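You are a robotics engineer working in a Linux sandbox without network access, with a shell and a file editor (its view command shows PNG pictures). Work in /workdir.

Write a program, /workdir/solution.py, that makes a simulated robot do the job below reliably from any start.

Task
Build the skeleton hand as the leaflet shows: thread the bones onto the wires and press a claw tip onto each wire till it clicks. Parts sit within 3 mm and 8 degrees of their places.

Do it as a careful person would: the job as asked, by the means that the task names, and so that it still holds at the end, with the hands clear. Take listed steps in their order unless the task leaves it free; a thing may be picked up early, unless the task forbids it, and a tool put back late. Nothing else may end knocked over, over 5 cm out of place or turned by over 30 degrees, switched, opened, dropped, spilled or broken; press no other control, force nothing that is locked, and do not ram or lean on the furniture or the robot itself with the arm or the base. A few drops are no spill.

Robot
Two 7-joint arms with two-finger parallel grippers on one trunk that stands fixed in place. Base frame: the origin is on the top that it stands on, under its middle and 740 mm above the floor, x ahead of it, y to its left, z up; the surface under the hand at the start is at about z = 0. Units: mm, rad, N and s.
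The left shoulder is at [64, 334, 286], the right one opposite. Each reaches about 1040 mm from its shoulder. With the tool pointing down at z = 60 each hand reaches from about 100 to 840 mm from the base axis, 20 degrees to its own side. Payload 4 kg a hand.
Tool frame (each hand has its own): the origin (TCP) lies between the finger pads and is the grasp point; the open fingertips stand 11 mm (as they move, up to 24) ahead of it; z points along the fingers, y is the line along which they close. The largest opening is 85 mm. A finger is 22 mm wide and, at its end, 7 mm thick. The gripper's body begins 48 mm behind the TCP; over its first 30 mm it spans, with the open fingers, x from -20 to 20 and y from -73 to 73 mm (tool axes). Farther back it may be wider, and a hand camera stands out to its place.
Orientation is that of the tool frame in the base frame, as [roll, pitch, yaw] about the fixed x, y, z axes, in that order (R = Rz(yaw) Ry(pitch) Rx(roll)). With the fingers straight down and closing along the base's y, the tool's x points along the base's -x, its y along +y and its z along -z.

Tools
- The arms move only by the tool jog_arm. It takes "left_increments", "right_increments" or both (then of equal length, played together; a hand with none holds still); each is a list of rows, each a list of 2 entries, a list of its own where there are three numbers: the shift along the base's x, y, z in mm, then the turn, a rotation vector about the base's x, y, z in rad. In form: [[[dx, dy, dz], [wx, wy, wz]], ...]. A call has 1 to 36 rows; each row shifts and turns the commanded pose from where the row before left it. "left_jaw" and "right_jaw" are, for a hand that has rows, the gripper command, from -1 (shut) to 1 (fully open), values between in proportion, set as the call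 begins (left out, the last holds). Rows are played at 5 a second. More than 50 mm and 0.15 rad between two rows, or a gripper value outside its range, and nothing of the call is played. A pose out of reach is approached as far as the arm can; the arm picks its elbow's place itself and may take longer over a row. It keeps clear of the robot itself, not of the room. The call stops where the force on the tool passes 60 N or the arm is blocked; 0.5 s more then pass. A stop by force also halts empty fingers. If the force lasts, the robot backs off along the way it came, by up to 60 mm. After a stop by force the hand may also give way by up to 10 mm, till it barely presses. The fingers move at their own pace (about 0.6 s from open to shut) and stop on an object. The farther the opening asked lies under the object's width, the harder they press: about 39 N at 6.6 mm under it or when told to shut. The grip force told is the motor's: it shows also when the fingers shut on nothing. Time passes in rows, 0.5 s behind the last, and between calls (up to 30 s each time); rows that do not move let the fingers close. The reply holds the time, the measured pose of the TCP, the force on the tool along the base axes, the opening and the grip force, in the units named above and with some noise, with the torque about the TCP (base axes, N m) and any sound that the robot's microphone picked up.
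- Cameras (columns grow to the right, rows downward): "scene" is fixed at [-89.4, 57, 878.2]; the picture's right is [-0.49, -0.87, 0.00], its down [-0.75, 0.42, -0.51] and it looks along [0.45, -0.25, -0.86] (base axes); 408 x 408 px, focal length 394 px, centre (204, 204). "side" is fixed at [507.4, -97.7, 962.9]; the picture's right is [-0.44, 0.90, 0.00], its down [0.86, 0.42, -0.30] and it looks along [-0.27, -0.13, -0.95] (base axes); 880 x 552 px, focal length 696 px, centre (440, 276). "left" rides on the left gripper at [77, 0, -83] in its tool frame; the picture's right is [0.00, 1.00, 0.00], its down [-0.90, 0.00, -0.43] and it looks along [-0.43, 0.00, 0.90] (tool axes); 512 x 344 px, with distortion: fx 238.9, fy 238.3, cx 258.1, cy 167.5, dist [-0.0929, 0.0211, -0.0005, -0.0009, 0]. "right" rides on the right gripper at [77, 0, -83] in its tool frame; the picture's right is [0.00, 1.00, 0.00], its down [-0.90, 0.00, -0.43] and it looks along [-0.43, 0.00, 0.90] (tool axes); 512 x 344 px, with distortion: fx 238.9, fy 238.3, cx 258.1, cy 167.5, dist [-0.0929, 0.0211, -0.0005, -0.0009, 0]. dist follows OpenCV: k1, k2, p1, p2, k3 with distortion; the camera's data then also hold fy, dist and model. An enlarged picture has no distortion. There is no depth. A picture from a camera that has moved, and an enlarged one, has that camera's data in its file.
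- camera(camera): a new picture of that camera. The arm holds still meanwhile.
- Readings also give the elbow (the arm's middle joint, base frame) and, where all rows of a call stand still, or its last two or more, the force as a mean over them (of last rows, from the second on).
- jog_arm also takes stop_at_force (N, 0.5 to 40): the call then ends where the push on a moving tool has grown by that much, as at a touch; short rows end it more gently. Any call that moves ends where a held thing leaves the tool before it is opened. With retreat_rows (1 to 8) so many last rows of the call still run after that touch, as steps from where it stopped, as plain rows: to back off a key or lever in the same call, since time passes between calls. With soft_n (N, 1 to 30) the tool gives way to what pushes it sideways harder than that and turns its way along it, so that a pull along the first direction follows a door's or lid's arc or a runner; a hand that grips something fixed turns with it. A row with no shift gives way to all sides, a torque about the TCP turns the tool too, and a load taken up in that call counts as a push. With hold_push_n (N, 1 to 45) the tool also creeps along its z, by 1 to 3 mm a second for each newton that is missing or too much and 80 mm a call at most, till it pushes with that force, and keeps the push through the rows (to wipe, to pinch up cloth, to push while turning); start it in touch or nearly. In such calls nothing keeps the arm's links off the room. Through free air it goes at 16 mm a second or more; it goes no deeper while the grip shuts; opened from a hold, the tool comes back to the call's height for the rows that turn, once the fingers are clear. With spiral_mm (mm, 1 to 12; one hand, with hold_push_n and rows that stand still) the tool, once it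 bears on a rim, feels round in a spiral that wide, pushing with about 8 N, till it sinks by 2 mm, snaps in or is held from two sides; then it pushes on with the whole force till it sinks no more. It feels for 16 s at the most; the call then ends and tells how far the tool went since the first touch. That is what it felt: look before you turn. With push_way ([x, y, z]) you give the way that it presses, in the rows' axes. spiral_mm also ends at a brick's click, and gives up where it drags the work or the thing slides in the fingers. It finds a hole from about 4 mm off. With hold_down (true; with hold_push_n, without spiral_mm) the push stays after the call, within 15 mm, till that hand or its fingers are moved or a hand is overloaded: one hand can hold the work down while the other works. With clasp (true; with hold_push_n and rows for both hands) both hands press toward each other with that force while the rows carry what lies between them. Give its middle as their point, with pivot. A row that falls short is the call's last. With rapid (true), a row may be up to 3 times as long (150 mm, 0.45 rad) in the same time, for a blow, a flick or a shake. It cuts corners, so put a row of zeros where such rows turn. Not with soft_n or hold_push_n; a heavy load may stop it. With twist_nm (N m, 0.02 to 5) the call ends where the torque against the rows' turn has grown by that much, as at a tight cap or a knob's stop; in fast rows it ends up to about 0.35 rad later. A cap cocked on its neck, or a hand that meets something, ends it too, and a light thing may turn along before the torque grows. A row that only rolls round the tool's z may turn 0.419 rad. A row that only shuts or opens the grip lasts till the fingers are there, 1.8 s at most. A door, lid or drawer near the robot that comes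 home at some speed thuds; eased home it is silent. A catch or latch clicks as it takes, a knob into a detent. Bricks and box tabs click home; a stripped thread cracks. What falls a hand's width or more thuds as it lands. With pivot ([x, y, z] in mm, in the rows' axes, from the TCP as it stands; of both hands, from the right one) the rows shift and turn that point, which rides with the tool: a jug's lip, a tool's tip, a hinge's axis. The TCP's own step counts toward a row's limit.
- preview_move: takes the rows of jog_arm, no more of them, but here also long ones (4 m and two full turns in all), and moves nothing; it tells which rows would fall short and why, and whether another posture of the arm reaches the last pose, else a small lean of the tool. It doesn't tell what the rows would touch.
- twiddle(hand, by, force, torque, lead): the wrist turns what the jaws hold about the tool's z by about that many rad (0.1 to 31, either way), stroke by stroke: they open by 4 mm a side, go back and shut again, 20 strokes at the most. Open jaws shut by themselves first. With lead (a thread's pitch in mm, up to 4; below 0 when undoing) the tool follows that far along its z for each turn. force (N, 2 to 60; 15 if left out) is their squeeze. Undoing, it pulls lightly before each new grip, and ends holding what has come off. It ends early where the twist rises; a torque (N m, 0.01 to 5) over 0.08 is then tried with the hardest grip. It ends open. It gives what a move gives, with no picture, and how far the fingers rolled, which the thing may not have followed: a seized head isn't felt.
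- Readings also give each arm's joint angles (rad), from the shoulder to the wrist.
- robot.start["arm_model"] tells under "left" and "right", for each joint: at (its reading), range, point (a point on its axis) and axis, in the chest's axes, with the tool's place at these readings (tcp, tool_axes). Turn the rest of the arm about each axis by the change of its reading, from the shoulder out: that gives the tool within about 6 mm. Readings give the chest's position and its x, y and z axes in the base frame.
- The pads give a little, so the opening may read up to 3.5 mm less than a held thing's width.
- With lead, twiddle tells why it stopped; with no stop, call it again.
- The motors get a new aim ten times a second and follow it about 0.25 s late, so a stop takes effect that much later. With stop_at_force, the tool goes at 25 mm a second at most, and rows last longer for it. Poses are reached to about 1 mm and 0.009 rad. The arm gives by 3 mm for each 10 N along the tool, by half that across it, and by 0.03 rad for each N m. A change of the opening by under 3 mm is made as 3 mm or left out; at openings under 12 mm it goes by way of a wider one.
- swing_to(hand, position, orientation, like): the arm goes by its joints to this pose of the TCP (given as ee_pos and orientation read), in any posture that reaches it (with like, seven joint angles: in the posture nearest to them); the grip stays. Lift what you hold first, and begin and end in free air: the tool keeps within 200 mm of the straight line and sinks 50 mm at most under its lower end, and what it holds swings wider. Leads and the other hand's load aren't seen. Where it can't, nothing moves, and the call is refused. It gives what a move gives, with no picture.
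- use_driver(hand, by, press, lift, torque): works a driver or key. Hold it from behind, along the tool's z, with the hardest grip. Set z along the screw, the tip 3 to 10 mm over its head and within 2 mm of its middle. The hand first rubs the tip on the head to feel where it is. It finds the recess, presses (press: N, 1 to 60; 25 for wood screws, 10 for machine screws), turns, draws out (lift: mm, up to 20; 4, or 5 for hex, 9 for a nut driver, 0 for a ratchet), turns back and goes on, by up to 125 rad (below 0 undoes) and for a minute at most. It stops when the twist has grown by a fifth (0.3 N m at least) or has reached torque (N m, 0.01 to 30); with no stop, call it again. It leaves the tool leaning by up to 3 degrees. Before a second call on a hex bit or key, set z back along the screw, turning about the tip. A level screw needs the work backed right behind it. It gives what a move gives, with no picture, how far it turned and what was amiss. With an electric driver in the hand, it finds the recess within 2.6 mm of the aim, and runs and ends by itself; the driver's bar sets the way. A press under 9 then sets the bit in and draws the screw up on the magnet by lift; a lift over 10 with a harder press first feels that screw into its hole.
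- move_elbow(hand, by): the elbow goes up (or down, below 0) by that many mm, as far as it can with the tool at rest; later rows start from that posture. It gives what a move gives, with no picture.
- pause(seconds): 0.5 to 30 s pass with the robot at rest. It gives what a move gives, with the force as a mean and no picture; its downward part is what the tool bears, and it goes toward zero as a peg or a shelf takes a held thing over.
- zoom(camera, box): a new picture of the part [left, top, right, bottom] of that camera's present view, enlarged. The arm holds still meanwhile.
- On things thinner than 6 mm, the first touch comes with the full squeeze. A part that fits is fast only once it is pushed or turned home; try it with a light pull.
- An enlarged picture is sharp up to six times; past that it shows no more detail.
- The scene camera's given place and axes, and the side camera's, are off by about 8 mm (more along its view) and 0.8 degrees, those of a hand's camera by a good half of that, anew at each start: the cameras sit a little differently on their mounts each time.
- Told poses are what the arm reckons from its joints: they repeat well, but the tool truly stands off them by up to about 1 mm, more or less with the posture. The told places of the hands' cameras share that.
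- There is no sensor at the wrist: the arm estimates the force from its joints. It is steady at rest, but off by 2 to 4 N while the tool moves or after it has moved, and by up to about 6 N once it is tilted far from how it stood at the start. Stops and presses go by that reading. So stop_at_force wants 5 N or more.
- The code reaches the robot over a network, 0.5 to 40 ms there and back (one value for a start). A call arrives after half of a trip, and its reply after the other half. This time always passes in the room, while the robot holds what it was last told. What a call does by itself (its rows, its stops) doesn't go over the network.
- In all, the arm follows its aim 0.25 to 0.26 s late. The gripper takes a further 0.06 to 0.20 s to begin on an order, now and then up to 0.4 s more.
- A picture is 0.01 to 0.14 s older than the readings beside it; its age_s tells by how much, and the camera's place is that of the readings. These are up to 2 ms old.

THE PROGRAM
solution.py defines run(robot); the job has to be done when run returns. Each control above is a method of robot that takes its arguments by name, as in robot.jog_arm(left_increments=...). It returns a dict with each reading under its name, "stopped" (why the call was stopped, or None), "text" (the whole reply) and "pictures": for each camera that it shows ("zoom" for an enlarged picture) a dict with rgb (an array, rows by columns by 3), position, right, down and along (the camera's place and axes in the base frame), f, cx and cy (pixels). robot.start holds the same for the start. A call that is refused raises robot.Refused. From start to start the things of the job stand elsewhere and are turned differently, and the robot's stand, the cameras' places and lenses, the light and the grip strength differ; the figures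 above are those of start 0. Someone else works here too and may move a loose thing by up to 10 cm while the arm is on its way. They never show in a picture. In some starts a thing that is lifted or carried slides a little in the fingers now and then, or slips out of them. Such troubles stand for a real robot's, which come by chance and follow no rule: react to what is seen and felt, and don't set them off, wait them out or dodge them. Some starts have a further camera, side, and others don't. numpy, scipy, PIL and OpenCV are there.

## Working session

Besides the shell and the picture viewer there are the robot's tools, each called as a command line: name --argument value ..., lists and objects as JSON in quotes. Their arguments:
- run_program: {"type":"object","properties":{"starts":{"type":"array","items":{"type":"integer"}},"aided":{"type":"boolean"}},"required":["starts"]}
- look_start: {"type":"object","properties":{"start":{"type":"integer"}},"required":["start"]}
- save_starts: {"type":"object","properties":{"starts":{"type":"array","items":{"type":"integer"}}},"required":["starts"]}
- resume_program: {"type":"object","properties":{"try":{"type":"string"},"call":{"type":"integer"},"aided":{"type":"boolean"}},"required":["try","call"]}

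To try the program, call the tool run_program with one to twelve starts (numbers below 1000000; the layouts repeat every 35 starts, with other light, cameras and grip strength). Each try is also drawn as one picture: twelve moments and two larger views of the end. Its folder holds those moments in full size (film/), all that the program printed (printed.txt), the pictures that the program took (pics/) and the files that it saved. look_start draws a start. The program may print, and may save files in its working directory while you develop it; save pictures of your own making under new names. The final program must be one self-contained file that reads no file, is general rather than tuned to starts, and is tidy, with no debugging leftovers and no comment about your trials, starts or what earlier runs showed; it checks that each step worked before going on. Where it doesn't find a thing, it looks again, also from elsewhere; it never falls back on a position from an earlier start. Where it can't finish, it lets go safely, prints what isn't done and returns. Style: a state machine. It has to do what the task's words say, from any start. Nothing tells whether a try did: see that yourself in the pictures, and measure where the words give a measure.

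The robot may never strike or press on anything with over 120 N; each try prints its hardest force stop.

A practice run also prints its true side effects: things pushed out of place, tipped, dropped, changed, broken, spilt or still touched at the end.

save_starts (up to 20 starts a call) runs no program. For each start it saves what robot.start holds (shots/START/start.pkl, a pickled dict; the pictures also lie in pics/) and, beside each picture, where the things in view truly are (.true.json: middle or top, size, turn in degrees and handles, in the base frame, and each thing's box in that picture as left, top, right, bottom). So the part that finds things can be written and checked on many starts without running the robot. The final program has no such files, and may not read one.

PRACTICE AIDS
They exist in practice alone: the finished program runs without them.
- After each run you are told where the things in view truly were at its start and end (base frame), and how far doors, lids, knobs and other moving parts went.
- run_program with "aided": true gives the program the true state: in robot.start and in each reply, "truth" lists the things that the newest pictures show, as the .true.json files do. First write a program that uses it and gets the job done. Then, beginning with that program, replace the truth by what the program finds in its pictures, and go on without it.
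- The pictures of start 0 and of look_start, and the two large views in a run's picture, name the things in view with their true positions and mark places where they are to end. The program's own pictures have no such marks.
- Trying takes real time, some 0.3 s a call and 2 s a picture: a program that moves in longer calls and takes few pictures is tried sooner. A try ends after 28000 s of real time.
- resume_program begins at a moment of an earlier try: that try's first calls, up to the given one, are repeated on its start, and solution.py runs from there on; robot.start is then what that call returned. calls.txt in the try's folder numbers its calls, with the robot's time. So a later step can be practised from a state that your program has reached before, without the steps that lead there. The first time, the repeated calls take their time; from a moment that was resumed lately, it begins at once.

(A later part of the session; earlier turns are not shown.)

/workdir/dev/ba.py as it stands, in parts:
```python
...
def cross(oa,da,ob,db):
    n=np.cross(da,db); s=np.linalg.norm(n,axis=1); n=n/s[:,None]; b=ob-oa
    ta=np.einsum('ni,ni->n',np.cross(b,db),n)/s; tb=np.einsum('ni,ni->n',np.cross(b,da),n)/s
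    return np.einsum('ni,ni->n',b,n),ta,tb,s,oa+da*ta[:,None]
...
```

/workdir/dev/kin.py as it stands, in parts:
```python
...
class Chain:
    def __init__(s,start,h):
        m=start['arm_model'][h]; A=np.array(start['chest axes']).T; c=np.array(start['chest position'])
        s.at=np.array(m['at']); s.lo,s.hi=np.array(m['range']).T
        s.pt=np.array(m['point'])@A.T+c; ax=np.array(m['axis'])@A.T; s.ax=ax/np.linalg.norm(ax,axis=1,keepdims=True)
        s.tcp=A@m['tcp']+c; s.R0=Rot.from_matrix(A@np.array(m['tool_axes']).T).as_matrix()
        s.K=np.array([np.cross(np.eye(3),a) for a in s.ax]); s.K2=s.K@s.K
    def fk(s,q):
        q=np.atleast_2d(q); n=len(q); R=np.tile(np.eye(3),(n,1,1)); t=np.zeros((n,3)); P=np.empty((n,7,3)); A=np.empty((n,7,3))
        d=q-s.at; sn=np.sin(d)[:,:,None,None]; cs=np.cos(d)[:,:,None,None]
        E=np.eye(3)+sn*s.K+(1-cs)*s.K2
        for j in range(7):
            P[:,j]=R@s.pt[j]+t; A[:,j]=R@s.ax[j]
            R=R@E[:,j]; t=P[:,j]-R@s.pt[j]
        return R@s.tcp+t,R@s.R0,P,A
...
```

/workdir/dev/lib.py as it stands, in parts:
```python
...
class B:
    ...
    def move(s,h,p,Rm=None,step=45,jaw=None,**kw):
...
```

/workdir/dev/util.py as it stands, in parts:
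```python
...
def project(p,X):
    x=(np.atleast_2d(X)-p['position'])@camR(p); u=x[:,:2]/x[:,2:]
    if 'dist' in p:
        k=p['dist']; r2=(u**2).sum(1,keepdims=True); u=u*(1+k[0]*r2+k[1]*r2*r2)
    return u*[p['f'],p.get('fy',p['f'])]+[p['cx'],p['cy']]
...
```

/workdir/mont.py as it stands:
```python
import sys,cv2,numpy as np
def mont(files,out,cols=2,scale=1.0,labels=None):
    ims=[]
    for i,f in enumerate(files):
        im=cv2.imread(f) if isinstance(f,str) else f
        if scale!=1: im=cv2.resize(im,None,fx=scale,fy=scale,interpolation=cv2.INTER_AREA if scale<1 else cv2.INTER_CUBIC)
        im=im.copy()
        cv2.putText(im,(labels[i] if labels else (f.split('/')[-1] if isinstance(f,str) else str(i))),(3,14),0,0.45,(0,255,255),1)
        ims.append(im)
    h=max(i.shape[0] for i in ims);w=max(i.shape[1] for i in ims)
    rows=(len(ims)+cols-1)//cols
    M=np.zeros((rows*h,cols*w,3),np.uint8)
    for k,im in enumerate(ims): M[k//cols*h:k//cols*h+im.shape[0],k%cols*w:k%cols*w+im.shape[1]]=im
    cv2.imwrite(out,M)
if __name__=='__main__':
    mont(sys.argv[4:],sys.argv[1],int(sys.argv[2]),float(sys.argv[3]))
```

```bash
cd /workdir; python3 - <<'E'
import pickle,numpy as np,sys
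sys.path.insert(0,'dev')
from kin import Chain
np.set_printoptions(precision=3,suppress=True,linewidth=160)
for s in range(35):
    d=pickle.load(open(f'shots/{s}/start.pkl','rb')); P=d['pictures']
    print(s,np.round(P['scene']['position']).astype(int),np.round(d['left_ee_pos']).astype(int),np.round(d['right_ee_pos']).astype(int),np.round(d['left_joint angles'],1),np.round(d['right_joint angles'],1), round(P['right']['f']),P['right']['rgb'].shape[:2]) if s%2==0 else 0
for h in('left','right'):
    c=Chain(d,h); x,R,P,A=c.fk(np.zeros(7)); print(x,R,P,A,sep='\n')
print({k:(v if k!='rgb' else 0) for k,v in d['pictures']['right'].items()})
E
```

```text
0 [-89  57 878] [460 -12 360] [ 453 -600  256] [ 0.8  0.5  0.1  1.  -0.1  1.6  2.5] [-0.4  0.4  0.4  1.5 -0.2  1.3 -2.4] 239 (344, 512)
2 [ -7 279 861] [537 -81 298] [ 415 -469  312] [ 0.7  0.9  0.1  0.6 -0.1  1.7  2.5] [ 0.5  0.3  1.1  1.7 -0.2  1.4 -2.5] 239 (344, 512)
4 [298 586 752] [437 142 278] [ 473 -269  295] [ 0.1  0.3 -0.5  1.6  0.2  1.3  2.5] [-0.6  0.6 -1.3  1.5  0.5  1.4  2.5] 239 (344, 512)
6 [-159  311  705] [539  77 297] [ 427 -414  260] [ 0.2  0.6 -0.5  1.1  0.3  1.5  2.5] [ 0.8  0.5  1.4  1.8 -0.5  1.3 -2.3] 239 (344, 512)
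8 [-118  332  828] [448 104 276] [ 364 -280  344] [ 0.2  0.4 -0.4  1.5  0.2  1.3  2.5] [ 2.  -0.6  1.2  1.8  0.5  1.6  2.3] 239 (344, 512)
10 [ 65 910 643] [451 520 360] [376  19 276] [-0.   0.3  0.6  1.4 -0.2  1.5 -2.5] [ 0.8  0.4 -0.   1.4  0.   1.3  2.3] 239 (344, 512)
12 [ 34 307 903] [443 123 293] [ 495 -402  345] [ 0.1  0.4 -0.5  1.5  0.2  1.3  2.5] [ 0.6  0.5  1.2  1.4 -0.4  1.6 -2.6] 239 (344, 512)
14 [-204  403  721] [444 119 271] [ 439 -320  300] [ 0.   0.4 -0.7  1.5  0.3  1.3  2.4] [-0.9  0.7 -1.6  1.6  0.7  1.5  2.4] 239 (344, 512)
16 [ 79 295 853] [543 -22 298] [ 471 -583  285] [ 0.6  0.7 -0.2  0.8  0.1  1.6  2.5] [-0.2  0.5  0.6  1.4 -0.2  1.4 -2.4] 239 (344, 512)
18 [-92  -8 797] [433 154 294] [ 416 -197  332] [-0.   0.3 -0.7  1.6  0.2  1.3  2.5] [-0.4  0.3 -1.1  1.6  0.3  1.4  2.5] 239 (344, 512)
20 [-108  384  770] [430 162 347] [ 494 -228  308] [ 0.   0.3 -0.6  1.5  0.1  1.5  2.6] [-0.4  0.6 -1.2  1.4  0.5  1.5  2.4] 239 (344, 512)
22 [-27 348 896] [452  88 308] [ 454 -300  303] [ 0.3  0.4 -0.4  1.4  0.1  1.4  2.5] [-0.8  0.7 -1.5  1.6  0.7  1.5  2.4] 239 (344, 512)
24 [-187  237  712] [375 -28 269] [ 497 -430  276] [ 0.8  0.4 -0.1  1.4  0.1  1.3  2.3] [ 0.4  0.5  1.   1.5 -0.4  1.3 -2.5] 239 (344, 512)
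26 [460 897 828] [444 118 310] [ 408 -212  348] [ 0.1  0.4 -0.5  1.4  0.2  1.4  2.5] [-0.6  0.4 -1.3  1.6  0.3  1.5  2.4] 239 (344, 512)
28 [-139  433  702] [541  49 313] [ 361 -284  353] [ 0.3  0.7 -0.4  1.   0.3  1.6  2.5] [ 2.  -0.6  1.2  1.8  0.5  1.6  2.3] 239 (344, 512)
30 [-17 253 894] [374 -39 442] [ 430 -456  350] [ 0.8  0.4 -0.   0.8  0.   1.8  2.3] [ 0.4  0.3  1.   1.5 -0.2  1.5 -2.6] 239 (344, 512)
32 [512 799 967] [537  82 296] [ 471 -272  307] [ 0.2  0.6 -0.5  1.1  0.3  1.5  2.5] [-0.7  0.6 -1.4  1.5  0.6  1.5  2.4] 239 (344, 512)
34 [-46 326 746] [459  -9 361] [ 401 -368  336] [ 0.7  0.5  0.   1.  -0.   1.6  2.4] [ 1.9 -0.6  1.3  1.7  0.6  1.6  2.5] 239 (344, 512)
[[  60.079  328.477 1330.48 ]]
[[[-1.  0. -0.]
  [-0. -1.  0.]
  [-0.  0.  1.]]]
[[[  60.1    329.9    157.5  ]
  [  60.08   335.291  285.8  ]
  [  60.062  341.704  496.25 ]
  [  60.111  335.273  706.575]
  [  60.097  328.955  914.977]
  [  60.037  328.722 1020.98 ]
  [  60.064  328.543 1188.48 ]]]
[[[ 0.  0. -1.]
  [-0.  1.  0.]
  [-0. -0.  1.]
  [-0.  1.  0.]
  [ 0. -0.  1.]
  [-0.  1.  0.]
  [-0.  0.  1.]]]
[[  60.247 -328.649 1330.404]]
[[[-1. -0.  0.]
  [ 0. -1. -0.]
  [ 0. -0.  1.]]]
[[[  60.1   -330.1    157.5  ]
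  [  60.115 -335.508  285.8  ]
  [  60.098 -341.807  496.21 ]
  [  60.164 -335.475  706.566]
  [  60.136 -329.107  914.993]
  [  60.172 -328.987 1020.903]
  [  60.186 -328.706 1188.303]]]
[[[ 0.  0.  1.]
  [ 0.  1.  0.]
  [-0.  0. -1.]
  [-0.  1.  0.]
  [-0.  0. -1.]
  [-0.  1.  0.]
  [-0.  0. -1.]]]
{'position': array([ 323.5, -367.2,  419.6]), 'right': array([-0.,  1.,  0.]), 'down': array([ 0.902, -0.   ,  0.431]), 'along': array([ 0.431,  0.   , -0.902]), 'f': 238.9, 'cx': 258.1, 'cy': 167.5, 'fy': 238.3, 'dist': array([-0.093,  0.021, -0.001, -0.001,  0.   ]), 'model': 'radial', 'age_s': 0.036, 'rgb': 0}
```

```bash
cd /workdir; python3 - <<'E'
import sys; sys.path.insert(0,'dev')
from util import *
from mont import mont
ims=[]
for s,c in((8,'side'),(30,'side'),(29,'side'),(10,'scene'),(26,'scene'),(9,'side')):
    p=pickle.load(open(f'shots/{s}/start.pkl','rb'))['pictures'][c]; im=p['rgb'][:,:,::-1].copy(); im=cv2.convertScaleAbs(im,alpha=1.4)
    print(s,np.round(p['position']))
    for z in range(0,900,100):
        for x,col in((0,(0,255,0)),(-100,(0,0,255))):
            u=project(p,[x,0,z])[0].astype(int)
            if abs(u).max()<2000: cv2.circle(im,tuple(map(int,u)),2,col,-1); cv2.putText(im,str(z//100),(int(u[0])+3,int(u[1])),0,.45,col,1)
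    ims.append(cv2.resize(im,None,fx=450/im.shape[0],fy=450/im.shape[0]))
mont(ims,'v/a.png',2)
E
```

```text
8 [-209.  -88. 1328.]
30 [-514.  664.  583.]
29 [-144.  -41. 1360.]
10 [ 65. 910. 643.]
26 [460. 897. 828.]
9 [-152.  228. 1304.]
```

View /workdir/v/a.png

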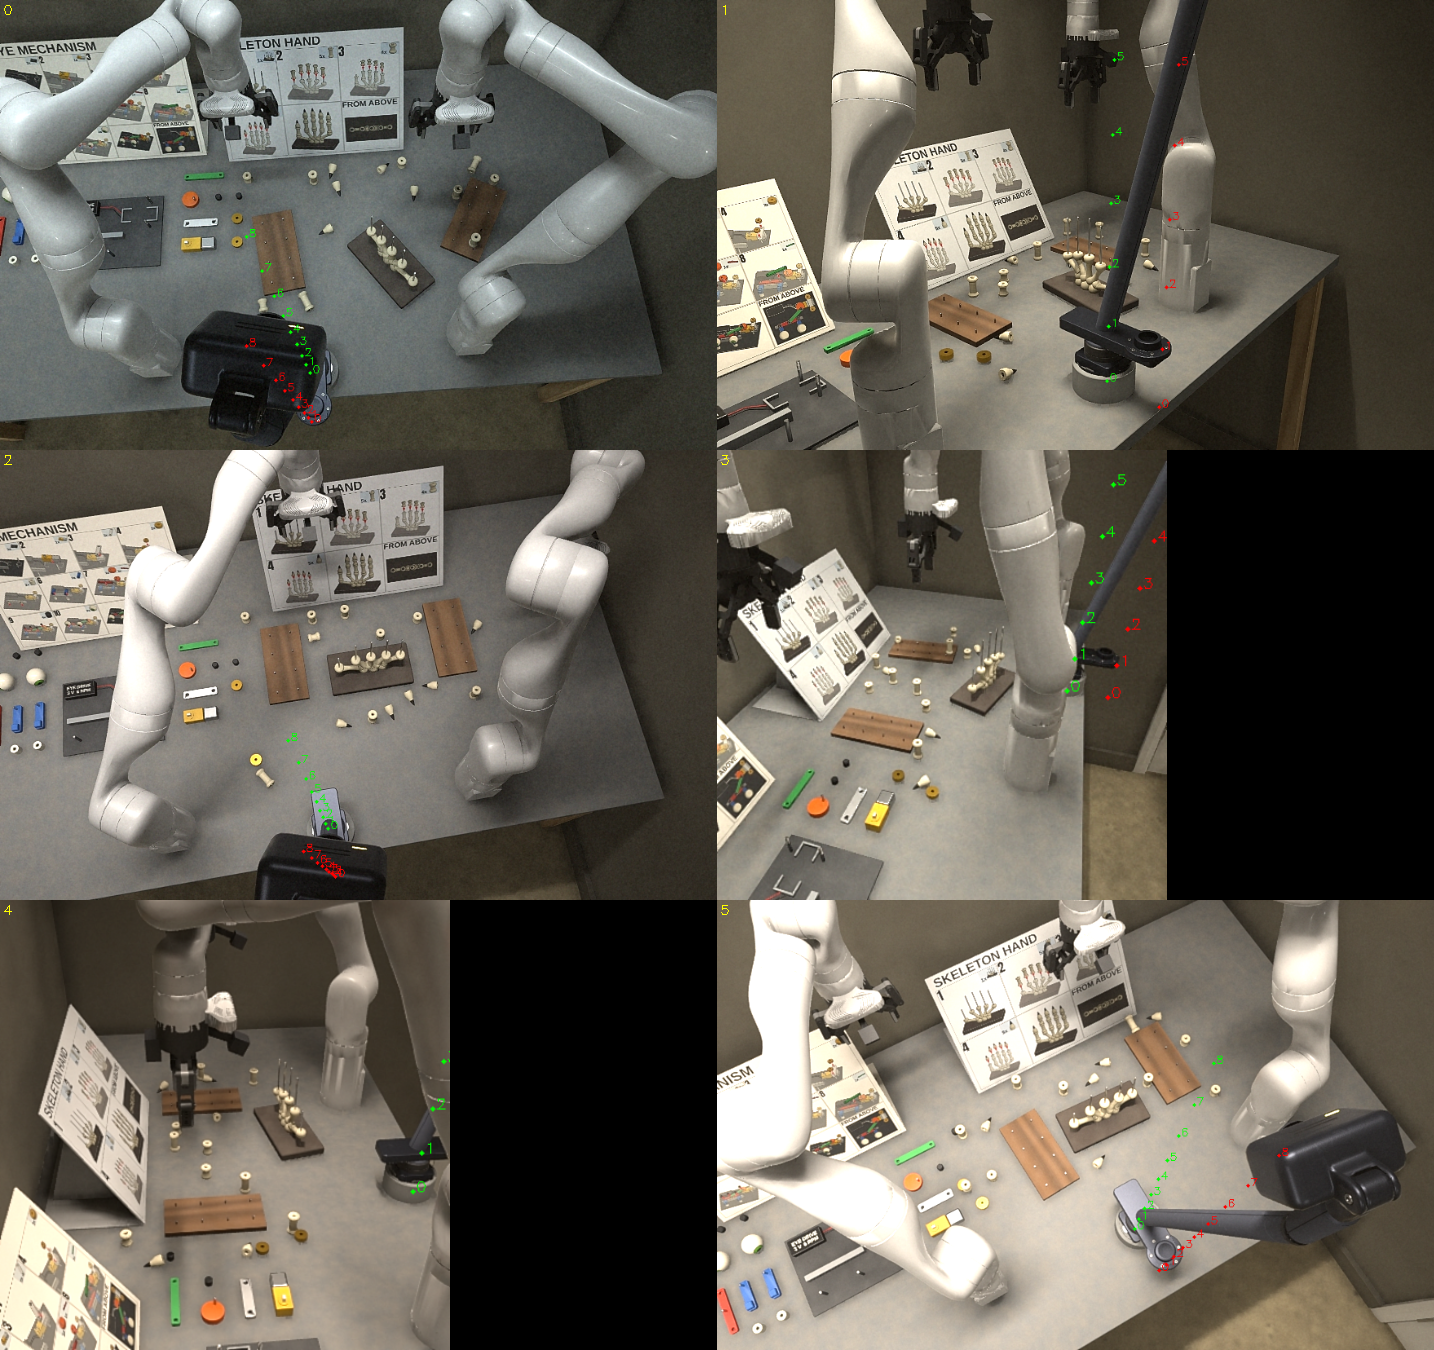

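```bash
mkdir -p /workdir/src; cd /workdir/src; cat > a_geometry.py <<'E'
"""Builds the skeleton hand: threads the bones onto the wires and clicks a claw onto each.

Lengths are in mm and angles in rad; places are in the base frame unless said otherwise.
"""
import cv2
import numpy as np
from scipy.optimize import least_squares
from scipy.spatial.transform import Rotation

HANDS = ("right", "left")
UP = np.array([0.0, 0.0, 1.0])


# ------------------------------------------------------------------ geometry

def unit(v):
    return v / np.maximum(np.linalg.norm(v, axis=-1, keepdims=True), 1e-9)


def dot(a, b):
    return (a * b).sum(-1)


def wrap(angle):
    return (angle + np.pi) % (2 * np.pi) - np.pi


def heading(azimuth, elevation=0.0):
    azimuth, elevation = np.broadcast_arrays(azimuth, elevation)
    level = np.cos(elevation)
    return np.stack([level * np.cos(azimuth), level * np.sin(azimuth), np.sin(elevation)], -1)


def turn(rotation_vector):
    return Rotation.from_rotvec(rotation_vector).as_matrix()


def turn_between(start, end):
    return Rotation.from_matrix(end @ np.swapaxes(start, -1, -2)).as_rotvec()


def tool_axes(yaw, tilt=0.0):
    """The tool pointing down, closing level across `yaw`, its back leaning toward `yaw` by `tilt`."""
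    yaw, tilt = np.broadcast_arrays(yaw, tilt)
    return np.stack([-heading(yaw, -tilt), heading(yaw + np.pi / 2), -heading(yaw, np.pi / 2 - tilt)], -1)


def circle(count):
    return np.arange(count) * 2 * np.pi / count


def segment_distance(points, a, b):
    share = np.clip(dot(points - a, b - a) / dot(b - a, b - a), 0, 1)
    return np.linalg.norm(points - a - share[..., None] * (b - a), axis=-1)


def lattice(*axes):
    return np.stack(np.meshgrid(*axes, indexing="ij"), -1).reshape(-1, len(axes))


def disc(radius):
    size = 2 * int(np.ceil(radius)) + 1
    return cv2.getStructuringElement(cv2.MORPH_ELLIPSE, (size, size))


# ------------------------------------------------------------------ the robot's body

CAMERA_PLACE = np.array([77.0, 0.0, -83.0])
PAD_HALF_WIDTH = 11.0
PAD_LENGTH = 37.5
LINK_RADIUS = 50.0
PARKED = np.array([0.0, -0.8, 0.0, 1.4, 0.0, 1.0, 0.0])
TRUNK = [((0, 0, 0), (0, 0, 60), 55), ((55, 0, 95), (-90, 0, 95), 32),
         ((10, 0, 100), (-160, 0, 850), 28), ((-130, -60, 900), (-130, 60, 900), 85)]
HAND_BALLS = np.array([(0, 0, 0, 30), (0, 32, -65, 38), (0, -32, -65, 38), (-20, 0, -105, 42), (83, 0, -102, 24),
                       (50, 18, -160, 34), (50, -18, -160, 34), (0, 0, -160, 46), (0, 0, -230, 48),
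                       (0, 0, -310, 55)], float)


def fingertip(opening):
    """How far the fingertips stand ahead of the TCP."""
    return np.sqrt(57.5 ** 2 - (opening / 2 - 5.4) ** 2) - 33.0


def finger_boxes(opening):
    """The two fingers as boxes (least corner, greatest corner) in the tool frame."""
    tip, half = fingertip(opening), opening / 2
    boxes = []
    for width, thickness, back, front in ((PAD_HALF_WIDTH, 7.5, 8, 0), (PAD_HALF_WIDTH, 14, PAD_LENGTH, 8),
                                          (13.5, 25, 46, 30), (19.5, 33, 66, 44)):
        boxes.append(((-width, half, tip - back), (width, half + thickness, tip - front)))
        boxes.append(((-width, -half - thickness, tip - back), (width, -half, tip - front)))
    return np.array(boxes)


BODY_BOXES = np.array([((-20, -68, -95), (20, 68, -48)), ((-56, -17, -122), (-30, 17, -87)),
                       ((38, -16, -121), (102, 16, -83)), ((0, -46, -175), (80, 46, -145))], float)


def box_skin(low, high, step):
    points = lattice(*[np.linspace(a, b, int(np.ceil((b - a) / step)) + 1) for a, b in zip(low, high)])
    return points[(np.isclose(points, low) | np.isclose(points, high)).any(1)]


def finger_skin(opening):
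    boxes = finger_boxes(opening)
    return np.vstack([box_skin(*box, 5.5) for box in boxes[:4]] + [box_skin(*box, 10) for box in boxes[4:]])


BODY_SKIN = np.vstack([box_skin(*box, 17) for box in BODY_BOXES]
                      + [(38 if z > -130 else 46) * heading(circle(14)) + z * UP for z in range(-80, -260, -22)])


class Arm:
    """The kinematics of one arm."""

    def __init__(self, name, start):
        model = start["arm_model"][name]
        axes, chest = np.array(start["chest axes"]).T, np.array(start["chest position"])
        self.name = name
        self.rest = np.array(model["at"])
        self.low, self.high = np.array(model["range"]).T
        self.points = np.array(model["point"]) @ axes.T + chest
        self.axes = unit(np.array(model["axis"]) @ axes.T)
        self.tcp = axes @ model["tcp"] + chest
        self.tool = Rotation.from_matrix(axes @ np.array(model["tool_axes"]).T).as_matrix()
        tcp, tool, points, axes = (x[0] for x in self.forward(np.zeros(7)))
        self.upright_tool = tool
        self.signs = np.sign(axes[:, 1] + axes[:, 2])
        self.shoulder = np.r_[points[0, :2], points[1, 2]]
        self.upper, self.fore = points[3, 2] - points[1, 2], points[5, 2] - points[3, 2]
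        self.hand_length, self.offset = tcp[2] - points[5, 2], points[5, 1] - points[0, 1]

    def forward(self, q):
        """TCP, tool axes, joint places and joint axes for each row of joint angles."""
        q = np.atleast_2d(q)
        rotation, shift = np.tile(np.eye(3), (len(q), 1, 1)), np.zeros((len(q), 3))
        points, axes = np.empty((2, len(q), 7, 3))
        for j in range(7):
            points[:, j], axes[:, j] = rotation @ self.points[j] + shift, rotation @ self.axes[j]
            rotation = rotation @ turn((q[:, j, None] - self.rest[j]) * self.axes[j])
            shift = points[:, j] - rotation @ self.points[j]
        return rotation @ self.tcp + shift, rotation @ self.tool, points, axes

    def inverse(self, tcp, tool):
        """Elbow-up joint angles for each pose, and how far they stay from limits and singular postures."""
        x, y, z = (tcp - self.hand_length * tool[:, :, 2] - self.shoulder).T
        out = np.sqrt(np.maximum(x * x + y * y - self.offset ** 2, 1))
        q1 = np.arctan2(y, x) - np.arctan2(self.offset, out)
        cosine = (out * out + z * z - self.upper ** 2 - self.fore ** 2) / (2 * self.upper * self.fore)
        q4 = np.arccos(np.clip(cosine, -1, 1))
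        q2 = np.arctan2(out, z) - np.arctan2(self.fore * np.sin(q4), self.upper + self.fore * np.cos(q4))
        forearm = turn(q1[:, None] * UP) @ turn((q2 + q4)[:, None] * [0, 1, 0])
        wrist = np.swapaxes(forearm, 1, 2) @ tool @ self.upright_tool.T
        q5 = np.arctan2(wrist[:, 1, 2], wrist[:, 0, 2])
        q6 = np.arccos(np.clip(wrist[:, 2, 2], -1, 1))
        q7 = np.arctan2(wrist[:, 2, 1], -wrist[:, 2, 0])
        slack = np.min([2.3 - abs(q1), 2.0 - abs(q2), 2 * (2.45 - q4), q4 - 0.4, 2.3 - abs(q5), q6 - 0.2, 1.95 - q6,
                        2.75 - abs(q7), (out - 120) / 200], axis=0)
        return np.c_[q1, q2, 0 * q1, q4, q5, q6, q7] * self.signs, slack

    def follow(self, q, tcp, tool):
        """The joint angles nearest to q that reach the pose, or None."""
        for _ in range(15):
            place, axes, points, joints = (x[0] for x in self.forward(q))
            error = np.r_[(tcp - place) / 300, turn_between(axes, tool)]
            if np.linalg.norm(error) < 0.002:
                return q
            jacobian = np.c_[np.cross(joints, place - points) / 300, joints].T
            step = jacobian.T @ np.linalg.solve(jacobian @ jacobian.T + 1e-3 * np.eye(6), error)
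            q = np.clip(q + step * min(1, 0.3 / abs(step).max()), self.low + 0.02, self.high - 0.02)
        return None

    def capsules(self, q):
        """The arm as (end, end, radius)."""
        tcp, tool, points, _ = (x[0] for x in self.forward(q))
        camera = tcp + tool @ (60, 0, -130)
        return [(self.shoulder * (1, 1, 0), self.shoulder, LINK_RADIUS), (self.shoulder, points[3], LINK_RADIUS + 5),
                (points[3], points[5], LINK_RADIUS), (points[5], tcp - 110 * tool[:, 2], LINK_RADIUS),
                (tcp - 60 * tool[:, 2], tcp - 20 * tool[:, 2], 65), (camera, camera + 1, 55)]
E
cat > /workdir/t.py <<'E'
import pickle
exec(open('src/a_geometry.py').read())
d=pickle.load(open('shots/0/start.pkl','rb'))
rng=np.random.default_rng(0)
for h in HANDS:
    a=Arm(h,d); p=rng.uniform([100,-500,20],[550,500,300],(2000,3)); R=tool_axes(rng.uniform(0,7,2000),rng.uniform(-.8,1,2000))
    q,s=a.inverse(p,R); ok=s>0; x,M,_,_=a.forward(q[ok]); print(h,ok.mean(),np.abs(x-p[ok]).max(),np.abs(turn_between(M,R[ok])).max(),a.signs,a.forward(PARKED)[0],a.forward(PARKED)[2][0,3])
print(tool_axes(0.,0.3).round(2),len(BODY_SKIN),len(finger_skin(38)),[fingertip(w) for w in(85,35,20,0)])
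E
cd /workdir; python3 t.py
```

```text
right 0.5265 0.49755003485034877 0.0002661290019792253 [ 1.  1. -1.  1. -1.  1. -1.] [[ 244.98069294 -328.66391106  829.29339024]] [-241.90358858 -335.42242165  578.74822383]
left 0.53 0.5868352364061593 0.0002001010233206662 [-1.  1.  1.  1.  1.  1.  1.] [[244.96725517 328.59587001 829.29200903]] [-241.87583361  335.37716014  578.75506873]
[[-0.96  0.   -0.3 ]
 [-0.    1.   -0.  ]
 [ 0.3   0.   -0.96]] 436 556 [np.float64(10.929944229420549), np.float64(23.21245413607202), np.float64(24.31570465413472), np.float64(24.245873213708606)]
```

```bash
cd /workdir/src; sed -i 's/^PARKED = .*/PARKED = np.array([0.0, -0.9, 0.0, 1.3, 0.0, 0.9, 0.0])/' a_geometry.py; cat > b_room.py <<'E'


# ------------------------------------------------------------------ room to move

CELL = 2.0
MAP_CORNER = np.array([-500.0, -900.0])
MAP_SHAPE = (652, 900)
MAP_X, MAP_Y = np.meshgrid(*[MAP_CORNER[i] + CELL * (np.arange(MAP_SHAPE[i]) + 0.5) for i in (0, 1)], indexing="ij")
WALL = 3000.0


def cells(points, cell=CELL):
    index = ((points[..., :2] - MAP_CORNER) / cell).astype(int)
    return tuple(np.clip(index[..., i], 0, int(MAP_SHAPE[i] * CELL / cell) - 1) for i in (0, 1))


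def raise_disc(heights, centre, radius, top):
    low, high = cells(np.asarray(centre)[:2] - radius), cells(np.asarray(centre)[:2] + radius)
    window = slice(low[0], high[0] + 1), slice(low[1], high[1] + 1)
    inside = np.hypot(MAP_X[window] - centre[0], MAP_Y[window] - centre[1]) <= radius
    heights[window] = np.where(inside, np.maximum(heights[window], top), heights[window])


class Room:
    """What one arm has to keep clear of: a height map, the trunk and the other arm."""

    def __init__(self, arm, heights, capsules):
        self.arm, self.heights = arm, heights
        self.capsules = [(np.array(a, float), np.array(b, float), r) for a, b, r in capsules + TRUNK]
        self.layers = {}

    def layer(self, reach):
        """The height map widened by `reach`, with its cell size."""
        if reach not in self.layers:
            pool = 4 if reach > 30 else 1
            heights = self.heights.reshape(MAP_SHAPE[0] // pool, pool, -1, pool).max((1, 3))
            self.layers[reach] = cv2.dilate(heights, disc(reach / CELL / pool)), CELL * pool
        return self.layers[reach]

    def above(self, points, reach):
        heights, cell = self.layer(reach)
        return (points[..., 2] - heights[cells(points, cell)]).min(-1)

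    def clearance(self, q, tcp, tool, opening, spare=0, load=None):
        """The least gap at each posture, with `spare` more kept to the sides; below zero where it is too tight."""
        def placed(points):
            return tcp[:, None] + points @ np.swapaxes(tool, 1, 2)

        joints = self.arm.forward(q)[2]
        elbow, wrist = joints[:, 3, None], joints[:, 5, None]
        share = np.linspace(0, 1, 6)[:, None]
        forearm = np.concatenate([elbow + share * (wrist - elbow), placed(HAND_BALLS[-2:-1, :3])], 1)
        fingers = finger_skin(opening) if load is None else np.vstack([finger_skin(opening), load])
        gaps = [self.above(placed(fingers), 2 + spare) - 1, self.above(placed(BODY_SKIN), 8 + spare) - 5,
                self.above(forearm, 64) - 65]
        balls = np.concatenate([placed(HAND_BALLS[:, :3]), forearm], 1)
        radii = np.r_[HAND_BALLS[:, 3], np.full(forearm.shape[1], LINK_RADIUS)]
        for a, b, radius in self.capsules:
            gaps.append((segment_distance(balls, a, b) - radii).min(1) - radius - 12)
        own = segment_distance(balls[:, :len(HAND_BALLS) - 1], self.arm.shoulder, elbow)
        gaps.append((own - HAND_BALLS[:-1, 3]).min(1) - LINK_RADIUS - 12)
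        return np.min(gaps, axis=0)

    def ease(self, tcp, tool, opening, rise=0.0, spare=0):
        """How well each pose can be taken, coming straight down from `rise` above it; below zero if it can't."""
        tcp, tool = np.reshape(tcp, (-1, 3)), np.reshape(tool, (-1, 3, 3))
        tcp, tool = np.broadcast_to(tcp, (max(len(tcp), len(tool)), 3)), np.broadcast_to(tool, (max(len(tcp), len(tool)), 3, 3))
        q, slack = self.arm.inverse(tcp, tool)
        if rise:
            high, high_slack = self.arm.inverse(tcp + rise * UP, tool)
            slack = np.min([slack, high_slack, 1.5 - abs(high - q).max(1)], axis=0)
        for chunk in np.array_split(np.flatnonzero(slack > 0), 1 + (slack > 0).sum() // 400):
            if len(chunk):
                blocked = self.clearance(q[chunk], tcp[chunk], tool[chunk], opening, spare) < 0
                if rise:
                    blocked |= self.clearance(high[chunk], tcp[chunk] + rise * UP, tool[chunk], opening, spare) < 0
                slack[chunk[blocked]] = -1
        return slack
E
cat > c_driver.py <<'E'


# ------------------------------------------------------------------ moving the arms

ROW_SHIFT, ROW_TURN, MOST_ROWS = 47.0, 0.142, 36
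STILL = [[0.0, 0.0, 0.0], [0.0, 0.0, 0.0]]


class Trouble(Exception):
    """A step went otherwise than planned."""


class Driver:
    """Moves the arms and keeps their latest readings."""

    def __init__(self, robot):
        self.robot, self.state = robot, robot.start
        self.arms = {hand: Arm(hand, robot.start) for hand in HANDS}
        self.heard = ""

    def pose(self, hand):
        return (np.array(self.state[hand + "_ee_pos"], float),
                Rotation.from_euler("xyz", self.state[hand + "_orientation"]).as_matrix())

    def joints(self, hand):
        return np.array(self.state[hand + "_joint angles"], float)

    def opening(self, hand):
        return float(self.state[hand + "_gripper_width"])

    def push(self, hand):
        return float(self.state[hand + "_wrist_force"][2])

    def is_at(self, hand, tcp, tool, within=6.0):
        place, axes = self.pose(hand)
        return np.linalg.norm(place - tcp) < within and np.linalg.norm(turn_between(axes, tool)) < within / 120

    def note(self, reply):
        """Takes over the readings of a move; tells whether it ended at a touch that was asked for."""
        self.state = reply
        self.heard += " ".join(line for line in reply["text"].splitlines() if line.startswith("heard"))
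        stop = reply["stopped"]
        if stop and "as was asked" not in stop:
            raise Trouble(stop)
        return bool(stop)

    def play(self, hand, rows, opening=None, **options):
        if opening is not None:
            options[hand + "_jaw"] = float(np.clip(opening / 42.5 - 1, -1, 1))
        for part in np.array_split(np.array(rows, float), -(-len(rows) // MOST_ROWS)):
            if self.note(self.robot.jog_arm(**{hand + "_increments": part.tolist()}, **options)):
                return True
        return False

    def jaws(self, hand, opening):
        self.play(hand, [STILL], opening)
        return self.opening(hand)

    def line(self, hand, tcp, tool=None, step=ROW_SHIFT, **options):
        """Goes straight to a pose; tells whether a touch ended the move."""
        place, axes = self.pose(hand)
        shift, twist = tcp - place, np.zeros(3) if tool is None else turn_between(axes, tool)
        count = int(max(np.linalg.norm(shift) / step, np.linalg.norm(twist) / ROW_TURN)) + 1
        return self.play(hand, [[shift / count, twist / count]] * count, **options)

    def lift(self, hand, by, **options):
        return self.line(hand, self.pose(hand)[0] + by * UP, **options)

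    def settle(self, hand, tcp, tool):
        """Trims the pose until its reading agrees closely."""
        for _ in range(3):
            if self.is_at(hand, tcp, tool, 0.6):
                break
            self.line(hand, tcp, tool)

    def swing(self, hand, q):
        tcp, tool = (x[0] for x in self.arms[hand].forward(q)[:2])
        try:
            self.note(self.robot.swing_to(hand=hand, position=tcp.tolist(), like=q.tolist(),
                                          orientation=Rotation.from_matrix(tool).as_euler("xyz").tolist()))
        except self.robot.Refused:
            pass

    @staticmethod
    def climb(arm, q, height, level):
        """Postures that lead from q straight up to a height, with the tool set upright on the way if `level`."""
        tcp, tool = (x[0] for x in arm.forward(q)[:2])
        rise = max(0.0, height - tcp[2])
        twist = turn_between(tool, tool_axes(np.arctan2(-tool[0, 1], tool[1, 1]))) * level
        postures = [q]
        for share in np.linspace(0, 1, 2 + int(rise / 60 + np.linalg.norm(twist) / 0.3))[1:]:
            postures.append(arm.follow(postures[-1], tcp + share * rise * UP, turn(share * twist) @ tool))
            if postures[-1] is None:
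                return None
        return postures

    @staticmethod
    def dense(postures):
        steps = [np.linspace(a, b, 2 + int(abs(b - a).max() / 0.025))[1:] for a, b in zip(postures, postures[1:])]
        return np.vstack([postures[:1]] + steps)

    def route(self, room, goal, opening, load):
        """The legs up, over and down to a posture that keep clear of the room, or None."""
        arm, start = room.arm, self.joints(room.arm.name)

        def gaps(leg, spare):
            return room.clearance(leg, *arm.forward(leg)[:2], opening, spare, load)

        def way_up(q, height):
            for level in (0, 1):
                postures = self.climb(arm, q, height, level)
                if postures:
                    leg = self.dense(postures)
                    gap = gaps(leg, 0)
                    if gap.min() >= min(gap[0] - 1, 0) and gaps(leg[-1:], 24)[0] > 15:
                        return leg
            return None

        home = np.array([0.5 * np.sign(-arm.shoulder[1]), 0.1, 0, 1.5, 0, 1.4, 0]) * arm.signs
        for detour in (False, True):
            for height in (0, 170, 230, 280, 340, 400):
                up, down = way_up(start, height), way_up(goal, height)
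                if up is None or down is None:
                    continue
                home[6] = (up[-1, 6] + down[-1, 6]) / 2
                over = self.dense([up[-1], home, down[0 - 1]] if detour else [up[-1], down[-1]])
                if gaps(over, 24).min() > 15:
                    return up, over, down[::-1]
        return None

    def leg_rows(self, hand, leg):
        tcp, tool = self.arms[hand].forward(leg)[:2]
        effort = np.maximum(np.linalg.norm(np.diff(tcp, axis=0), axis=1) / ROW_SHIFT,
                            np.linalg.norm(turn_between(tool[:-1], tool[1:]), axis=1) / ROW_TURN)
        spent = np.r_[0, np.cumsum(effort)]
        if spent[-1] < 0.02:
            return []
        marks = np.linspace(0, spent[-1], 2 + int(spent[-1]))
        tcp, tool = self.arms[hand].forward(np.array([np.interp(marks, spent, joint) for joint in leg.T]).T)[:2]
        return list(np.stack([np.diff(tcp, axis=0), turn_between(tool[:-1], tool[1:])], 1)) + [STILL]

    def go(self, room, goal, opening=None, load=None):
        """Brings the arm to a posture by a clear route."""
        hand = room.arm.name
        tcp, tool, joints, _ = (x[0] for x in room.arm.forward(goal))
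        for attempt in range(3):
            legs = self.route(room, goal, max(opening or 0, self.opening(hand)), load)
            if legs is None:
                raise Trouble("there is no clear way for the arm")
            up, over, down = (self.leg_rows(hand, leg) for leg in legs)
            if attempt == 0:
                self.play(hand, (up + over + down)[:-1] or [STILL], opening)
            else:
                self.play(hand, up or [STILL])
                self.swing(hand, legs[1][-1])
                if self.is_at(hand, *(x[0] for x in room.arm.forward(legs[1][-1])[:2]), 12):
                    self.play(hand, down or [STILL])
            elbow = room.arm.forward(self.joints(hand))[2][0, 3]
            if self.is_at(hand, tcp, tool, 10) and (attempt or np.linalg.norm(elbow - joints[3]) < 130):
                return
        raise Trouble("the arm does not get there")

    def travel(self, room, tcp, tool, opening=None, load=None):
        self.go(room, room.arm.inverse(tcp[None], tool[None])[0][0], opening, load)
E
cd /workdir; cat > build.sh <<'E'
#!/bin/bash
# usage: build.sh [tail.py]  -> solution.py
cd /workdir; cat src/[a-z]_*.py $1 > solution.py
E
chmod +x build.sh; cat > dev/t_survey.py <<'E'


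import pickle, time
TILES = ([0, 0, 256, 172], [256, 0, 512, 172], [0, 172, 256, 344], [256, 172, 512, 344])
SURVEY = [(290, -250, 350, 2.0, 0.2), (300, -60, 380, 1.6, 0.55), (330, -80, 350, 3.1, -0.05), (260, -240, 380, 3.1, 0.45),
          (340, -230, 350, -2.0, 0.1), (330, -40, 360, -1.2, 0.3), (330, -150, 380, -0.3, 0.0), (380, -220, 370, -0.9, 0.45)]
def prior(arms):
    H = np.zeros(MAP_SHAPE, np.float32); H[MAP_X > 370] = 275; H[(MAP_X > 570) | (MAP_Y < -390)] = WALL; H[(MAP_X < 370) & (H == 0)] = 200
    for a in arms.values(): raise_disc(H, a.shoulder, 48, 345)
    return H
def run(robot):
    d = Driver(robot); H = prior(d.arms); log = []
    def room(h, H): 
        o = HANDS[1 - HANDS.index(h)]; return Room(d.arms[h], H, d.arms[o].capsules(d.joints(o)))
    def say(t, h): print(t, h, d.state['time'], d.state[h + '_ee_pos'], np.round(d.joints(h), 2), [l for l in d.state['text'].split('\n') if not l.startswith(('left', 'right', 'time', 'chest', 'truth'))])
    free = np.zeros(MAP_SHAPE, np.float32)
    for h in HANDS: d.lift(h, max(0, 360 - d.pose(h)[0][2])); say('up', h)
    d.swing('left', PARKED); say('park', 'left')
    for h in HANDS:
        s = 1 if h == 'right' else -1; first = True
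        for x, y, z, yaw, tilt in SURVEY:
            p = np.array([x, s * y + (0 if s > 0 else 60), z], float); R = tool_axes(s * yaw, tilt); r = room(h, H)
            e = r.ease(p, R, 20)[0]
            if e < 0: print('skip', h, p); continue
            q = d.arms[h].inverse(p[None], R[None])[0][0]; t = time.time()
            try:
                if first: d.jaws(h, 20); d.swing(h, q)
                first = False
                d.travel(r, p, R)
            except Trouble as ex: print('TROUBLE', ex)
            print('  want', q.round(2), 'e %.2f' % e, 'real %.1f' % (time.time() - t)); say('at', h)
            pics = []
            for b in TILES:
                rp = robot.zoom(camera=h, box=b); pics.append(rp['pictures']['zoom'])
            log.append(dict(hand=h, pics=pics, state={k: v for k, v in d.state.items() if k not in ('pictures', 'text')}))
        for w in (60, 20):
            d.jaws(h, w); rp = robot.zoom(camera=h, box=[150, 150, 362, 292])
            log.append(dict(hand=h, finger=True, pics=[rp['pictures']['zoom']], state={k: v for k, v in d.state.items() if k not in ('pictures', 'text')}))
        t = time.time()
        try: d.go(room(h, free), PARKED)
        except Trouble as ex: print('TROUBLE', ex)
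        say('park %.1f' % (time.time() - t), h)
    pickle.dump(dict(log=log, start=robot.start), open('log.pkl', 'wb'))
E
./build.sh dev/t_survey.py
```

```text
(no output)
```

run_program --starts '[8]'

```text
start 8: the program ran to its end; ended at 61 s after 62 calls; force stops 0; side effects: none; picture: runs/013_start8/film.png
truly, at the start (base frame, mm): bony palm middle [227.0, -178.0, 87.0], turned 35.0 degrees; long finger bone middle [446.0, -15.0, 21.0], turned -154.0 degrees; long finger bone middle [459.0, -399.0, 10.0], turned 59.0 degrees; long finger bone middle [153.0, 14.0, 10.0], turned -66.0 degrees; long finger bone middle [260.0, -368.0, 33.0], turned -99.0 degrees; long finger bone middle [385.0, -347.0, 21.0], turned 170.0 degrees; short finger bone middle [461.0, 140.0, 14.0], turned 116.0 degrees; short finger bone middle [414.0, -438.0, 14.0], turned -140.0 degrees; short finger bone middle [150.0, 108.0, 10.0], turned 98.0 degrees; short finger bone middle [474.0, -226.0, 14.0], turned -123.0 degrees; claw tip middle [470.0, -184.0, 7.0], turned -3.0 degrees; claw tip middle [419.0, -71.0, 7.0], turned -122.0 degrees; claw tip middle [467.0, -58.0, 7.0], turned 118.0 degrees; claw tip middle [394.0, -248.0, 7.0], turned -145.0 degrees; claw tip middle [317.0, -36.0, 7.0], turned 156.0 degrees; pin cap middle [419.0, 162.0, 7.0], turned -90.0 degrees
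truly, at the end (base frame, mm): bony palm middle [227.0, -178.0, 87.0], turned 35.0 degrees; long finger bone middle [446.0, -15.0, 21.0], turned -154.0 degrees; long finger bone middle [459.0, -399.0, 10.0], turned 59.0 degrees; long finger bone middle [153.0, 14.0, 10.0], turned -66.0 degrees; long finger bone middle [260.0, -368.0, 33.0], turned -99.0 degrees; long finger bone middle [385.0, -347.0, 21.0], turned 170.0 degrees; short finger bone middle [461.0, 140.0, 14.0], turned 116.0 degrees; short finger bone middle [414.0, -438.0, 14.0], turned -140.0 degrees; short finger bone middle [150.0, 108.0, 10.0], turned 98.0 degrees; short finger bone middle [474.0, -226.0, 14.0], turned -123.0 degrees; claw tip middle [470.0, -184.0, 7.0], turned -3.0 degrees; claw tip middle [419.0, -71.0, 7.0], turned -122.0 degrees; claw tip middle [467.0, -58.0, 7.0], turned 118.0 degrees; claw tip middle [394.0, -248.0, 7.0], turned -145.0 degrees; claw tip middle [317.0, -36.0, 7.0], turned 156.0 degrees
up right 1.3 [364.2, -280.4, 359.9] [ 2.01 -0.54  1.2   1.72  0.5   1.62  2.3 ] []
up left 2.2 [447.6, 104.5, 360.6] [ 0.22  0.36 -0.46  1.28  0.16  1.53  2.48] []
park left 8.6 [150.9, 328.6, 919.4] [-1.34 -0.53  0.71  1.32 -1.79  1.9   0.74] []
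skip right [ 290. -250.  350.]
skip right [300. -60. 380.]
  want [ 0.71  0.16 -0.    1.54 -0.03  1.47 -0.75] e 0.48 real 7.3
at right 20.2 [329.8, -79.4, 350.2] [ 0.73  0.16  0.02  1.54 -0.04  1.48 -0.74] []
skip right [ 260. -240.  380.]
skip right [ 340. -230.  350.]
  want [ 0.59  0.13 -0.    1.59 -0.3   1.36  1.4 ] e 0.59 real 2.2
at right 23.8 [329.9, -40.3, 360.0] [ 0.44  0.14 -0.18  1.59 -0.27  1.35  1.39] []
skip right [ 330. -150.  380.]
skip right [ 380. -220.  370.]
park 3.2 right 31.1 [150.7, -328.8, 920.0] [-0.12 -0.9   0.09  1.3  -0.24  0.92  0.17] []
  want [ 0.35 -0.22 -0.    1.93  0.2   1.42 -1.52] e 0.49 real 6.5
at left 40.4 [289.7, 309.8, 350.1] [ 0.32 -0.22 -0.02  1.93  0.2   1.42 -1.51] []
  want [ 1.    0.31 -0.    1.4   0.31  1.89 -2.52] e 0.06 real 1.2
at left 42.2 [299.4, 120.0, 380.0] [ 0.95  0.31 -0.08  1.4   0.33  1.9  -2.54] []
  want [ 0.58  0.08 -0.    1.64 -0.03  1.46 -0.62] e 0.49 real 2.0
at left 45.2 [330.3, 140.5, 349.7] [ 0.43  0.08 -0.16  1.64 -0.02  1.46 -0.64] []
skip left [260. 300. 380.]
  want [ 0.04 -0.1  -0.    1.82 -0.09  1.38  1.12] e 0.57 real 1.7
at left 47.7 [339.3, 290.5, 350.6] [ 0.16 -0.11  0.11  1.83 -0.08  1.38  1.11] []
  want [ 0.44  0.06 -0.    1.67 -0.3   1.4   1.55] e 0.55 real 1.3
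at left 49.6 [330.4, 99.4, 360.7] [ 0.37  0.06 -0.08  1.67 -0.3   1.39  1.54] []
  want [ 0.41 -0.04 -0.    1.67  0.    1.52  2.43] e 0.32 real 1.5
at left 51.7 [329.5, 210.8, 380.5] [ 0.33 -0.04 -0.07  1.66 -0.    1.52  2.44] []
  want [-0.14  0.23  0.    1.49 -0.31  1.75  2.38] e 0.20 real 1.2
at left 53.5 [381.3, 278.9, 369.7] [ 0.01  0.23  0.19  1.49 -0.34  1.76  2.41] []
park 3.2 left 61.4 [152.0, 328.9, 918.6] [-0.28 -0.89  0.19  1.31 -0.52  0.97  0.36] []
```

```bash
cd /workdir; python3 - <<'E'
s=open('dev/t_survey.py').read()
s=s.replace("def prior(arms):","def prior(arms, back=575, side=-415):").replace("(MAP_X > 570) | (MAP_Y < -390)","(MAP_X > back) | (MAP_Y < side)")
s=s.replace("""    d.swing('left', PARKED); say('park', 'left')
""","""    ends = np.array([c[:2] for h in HANDS for c in d.arms[h].capsules(d.joints(h))]).reshape(-1, 3)
    H0 = prior(d.arms, max(575, ends[:, 0].max() + 115), min(-415, ends[:, 1].min() - 115))
    d.go(room('left', H0), PARKED, 20); say('park', 'left')
""")
s=s.replace("""                if first: d.jaws(h, 20); d.swing(h, q)
                first = False
                d.travel(r, p, R)
""","""                d.travel(room(h, H0) if first else r, p, R, 20); first = False
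""").replace("d.go(room(h, free), PARKED)","d.go(room(h, H), PARKED)")
s=s.replace("(300, -60, 380, 1.6, 0.55)","(300, -80, 370, 1.9, 0.5)").replace("(260, -240, 380, 3.1, 0.45)","(270, -220, 360, 3.1, 0.45)")
open('dev/t_survey.py','w').write(s)
E
./build.sh dev/t_survey.py
```

```text
(no output)
```

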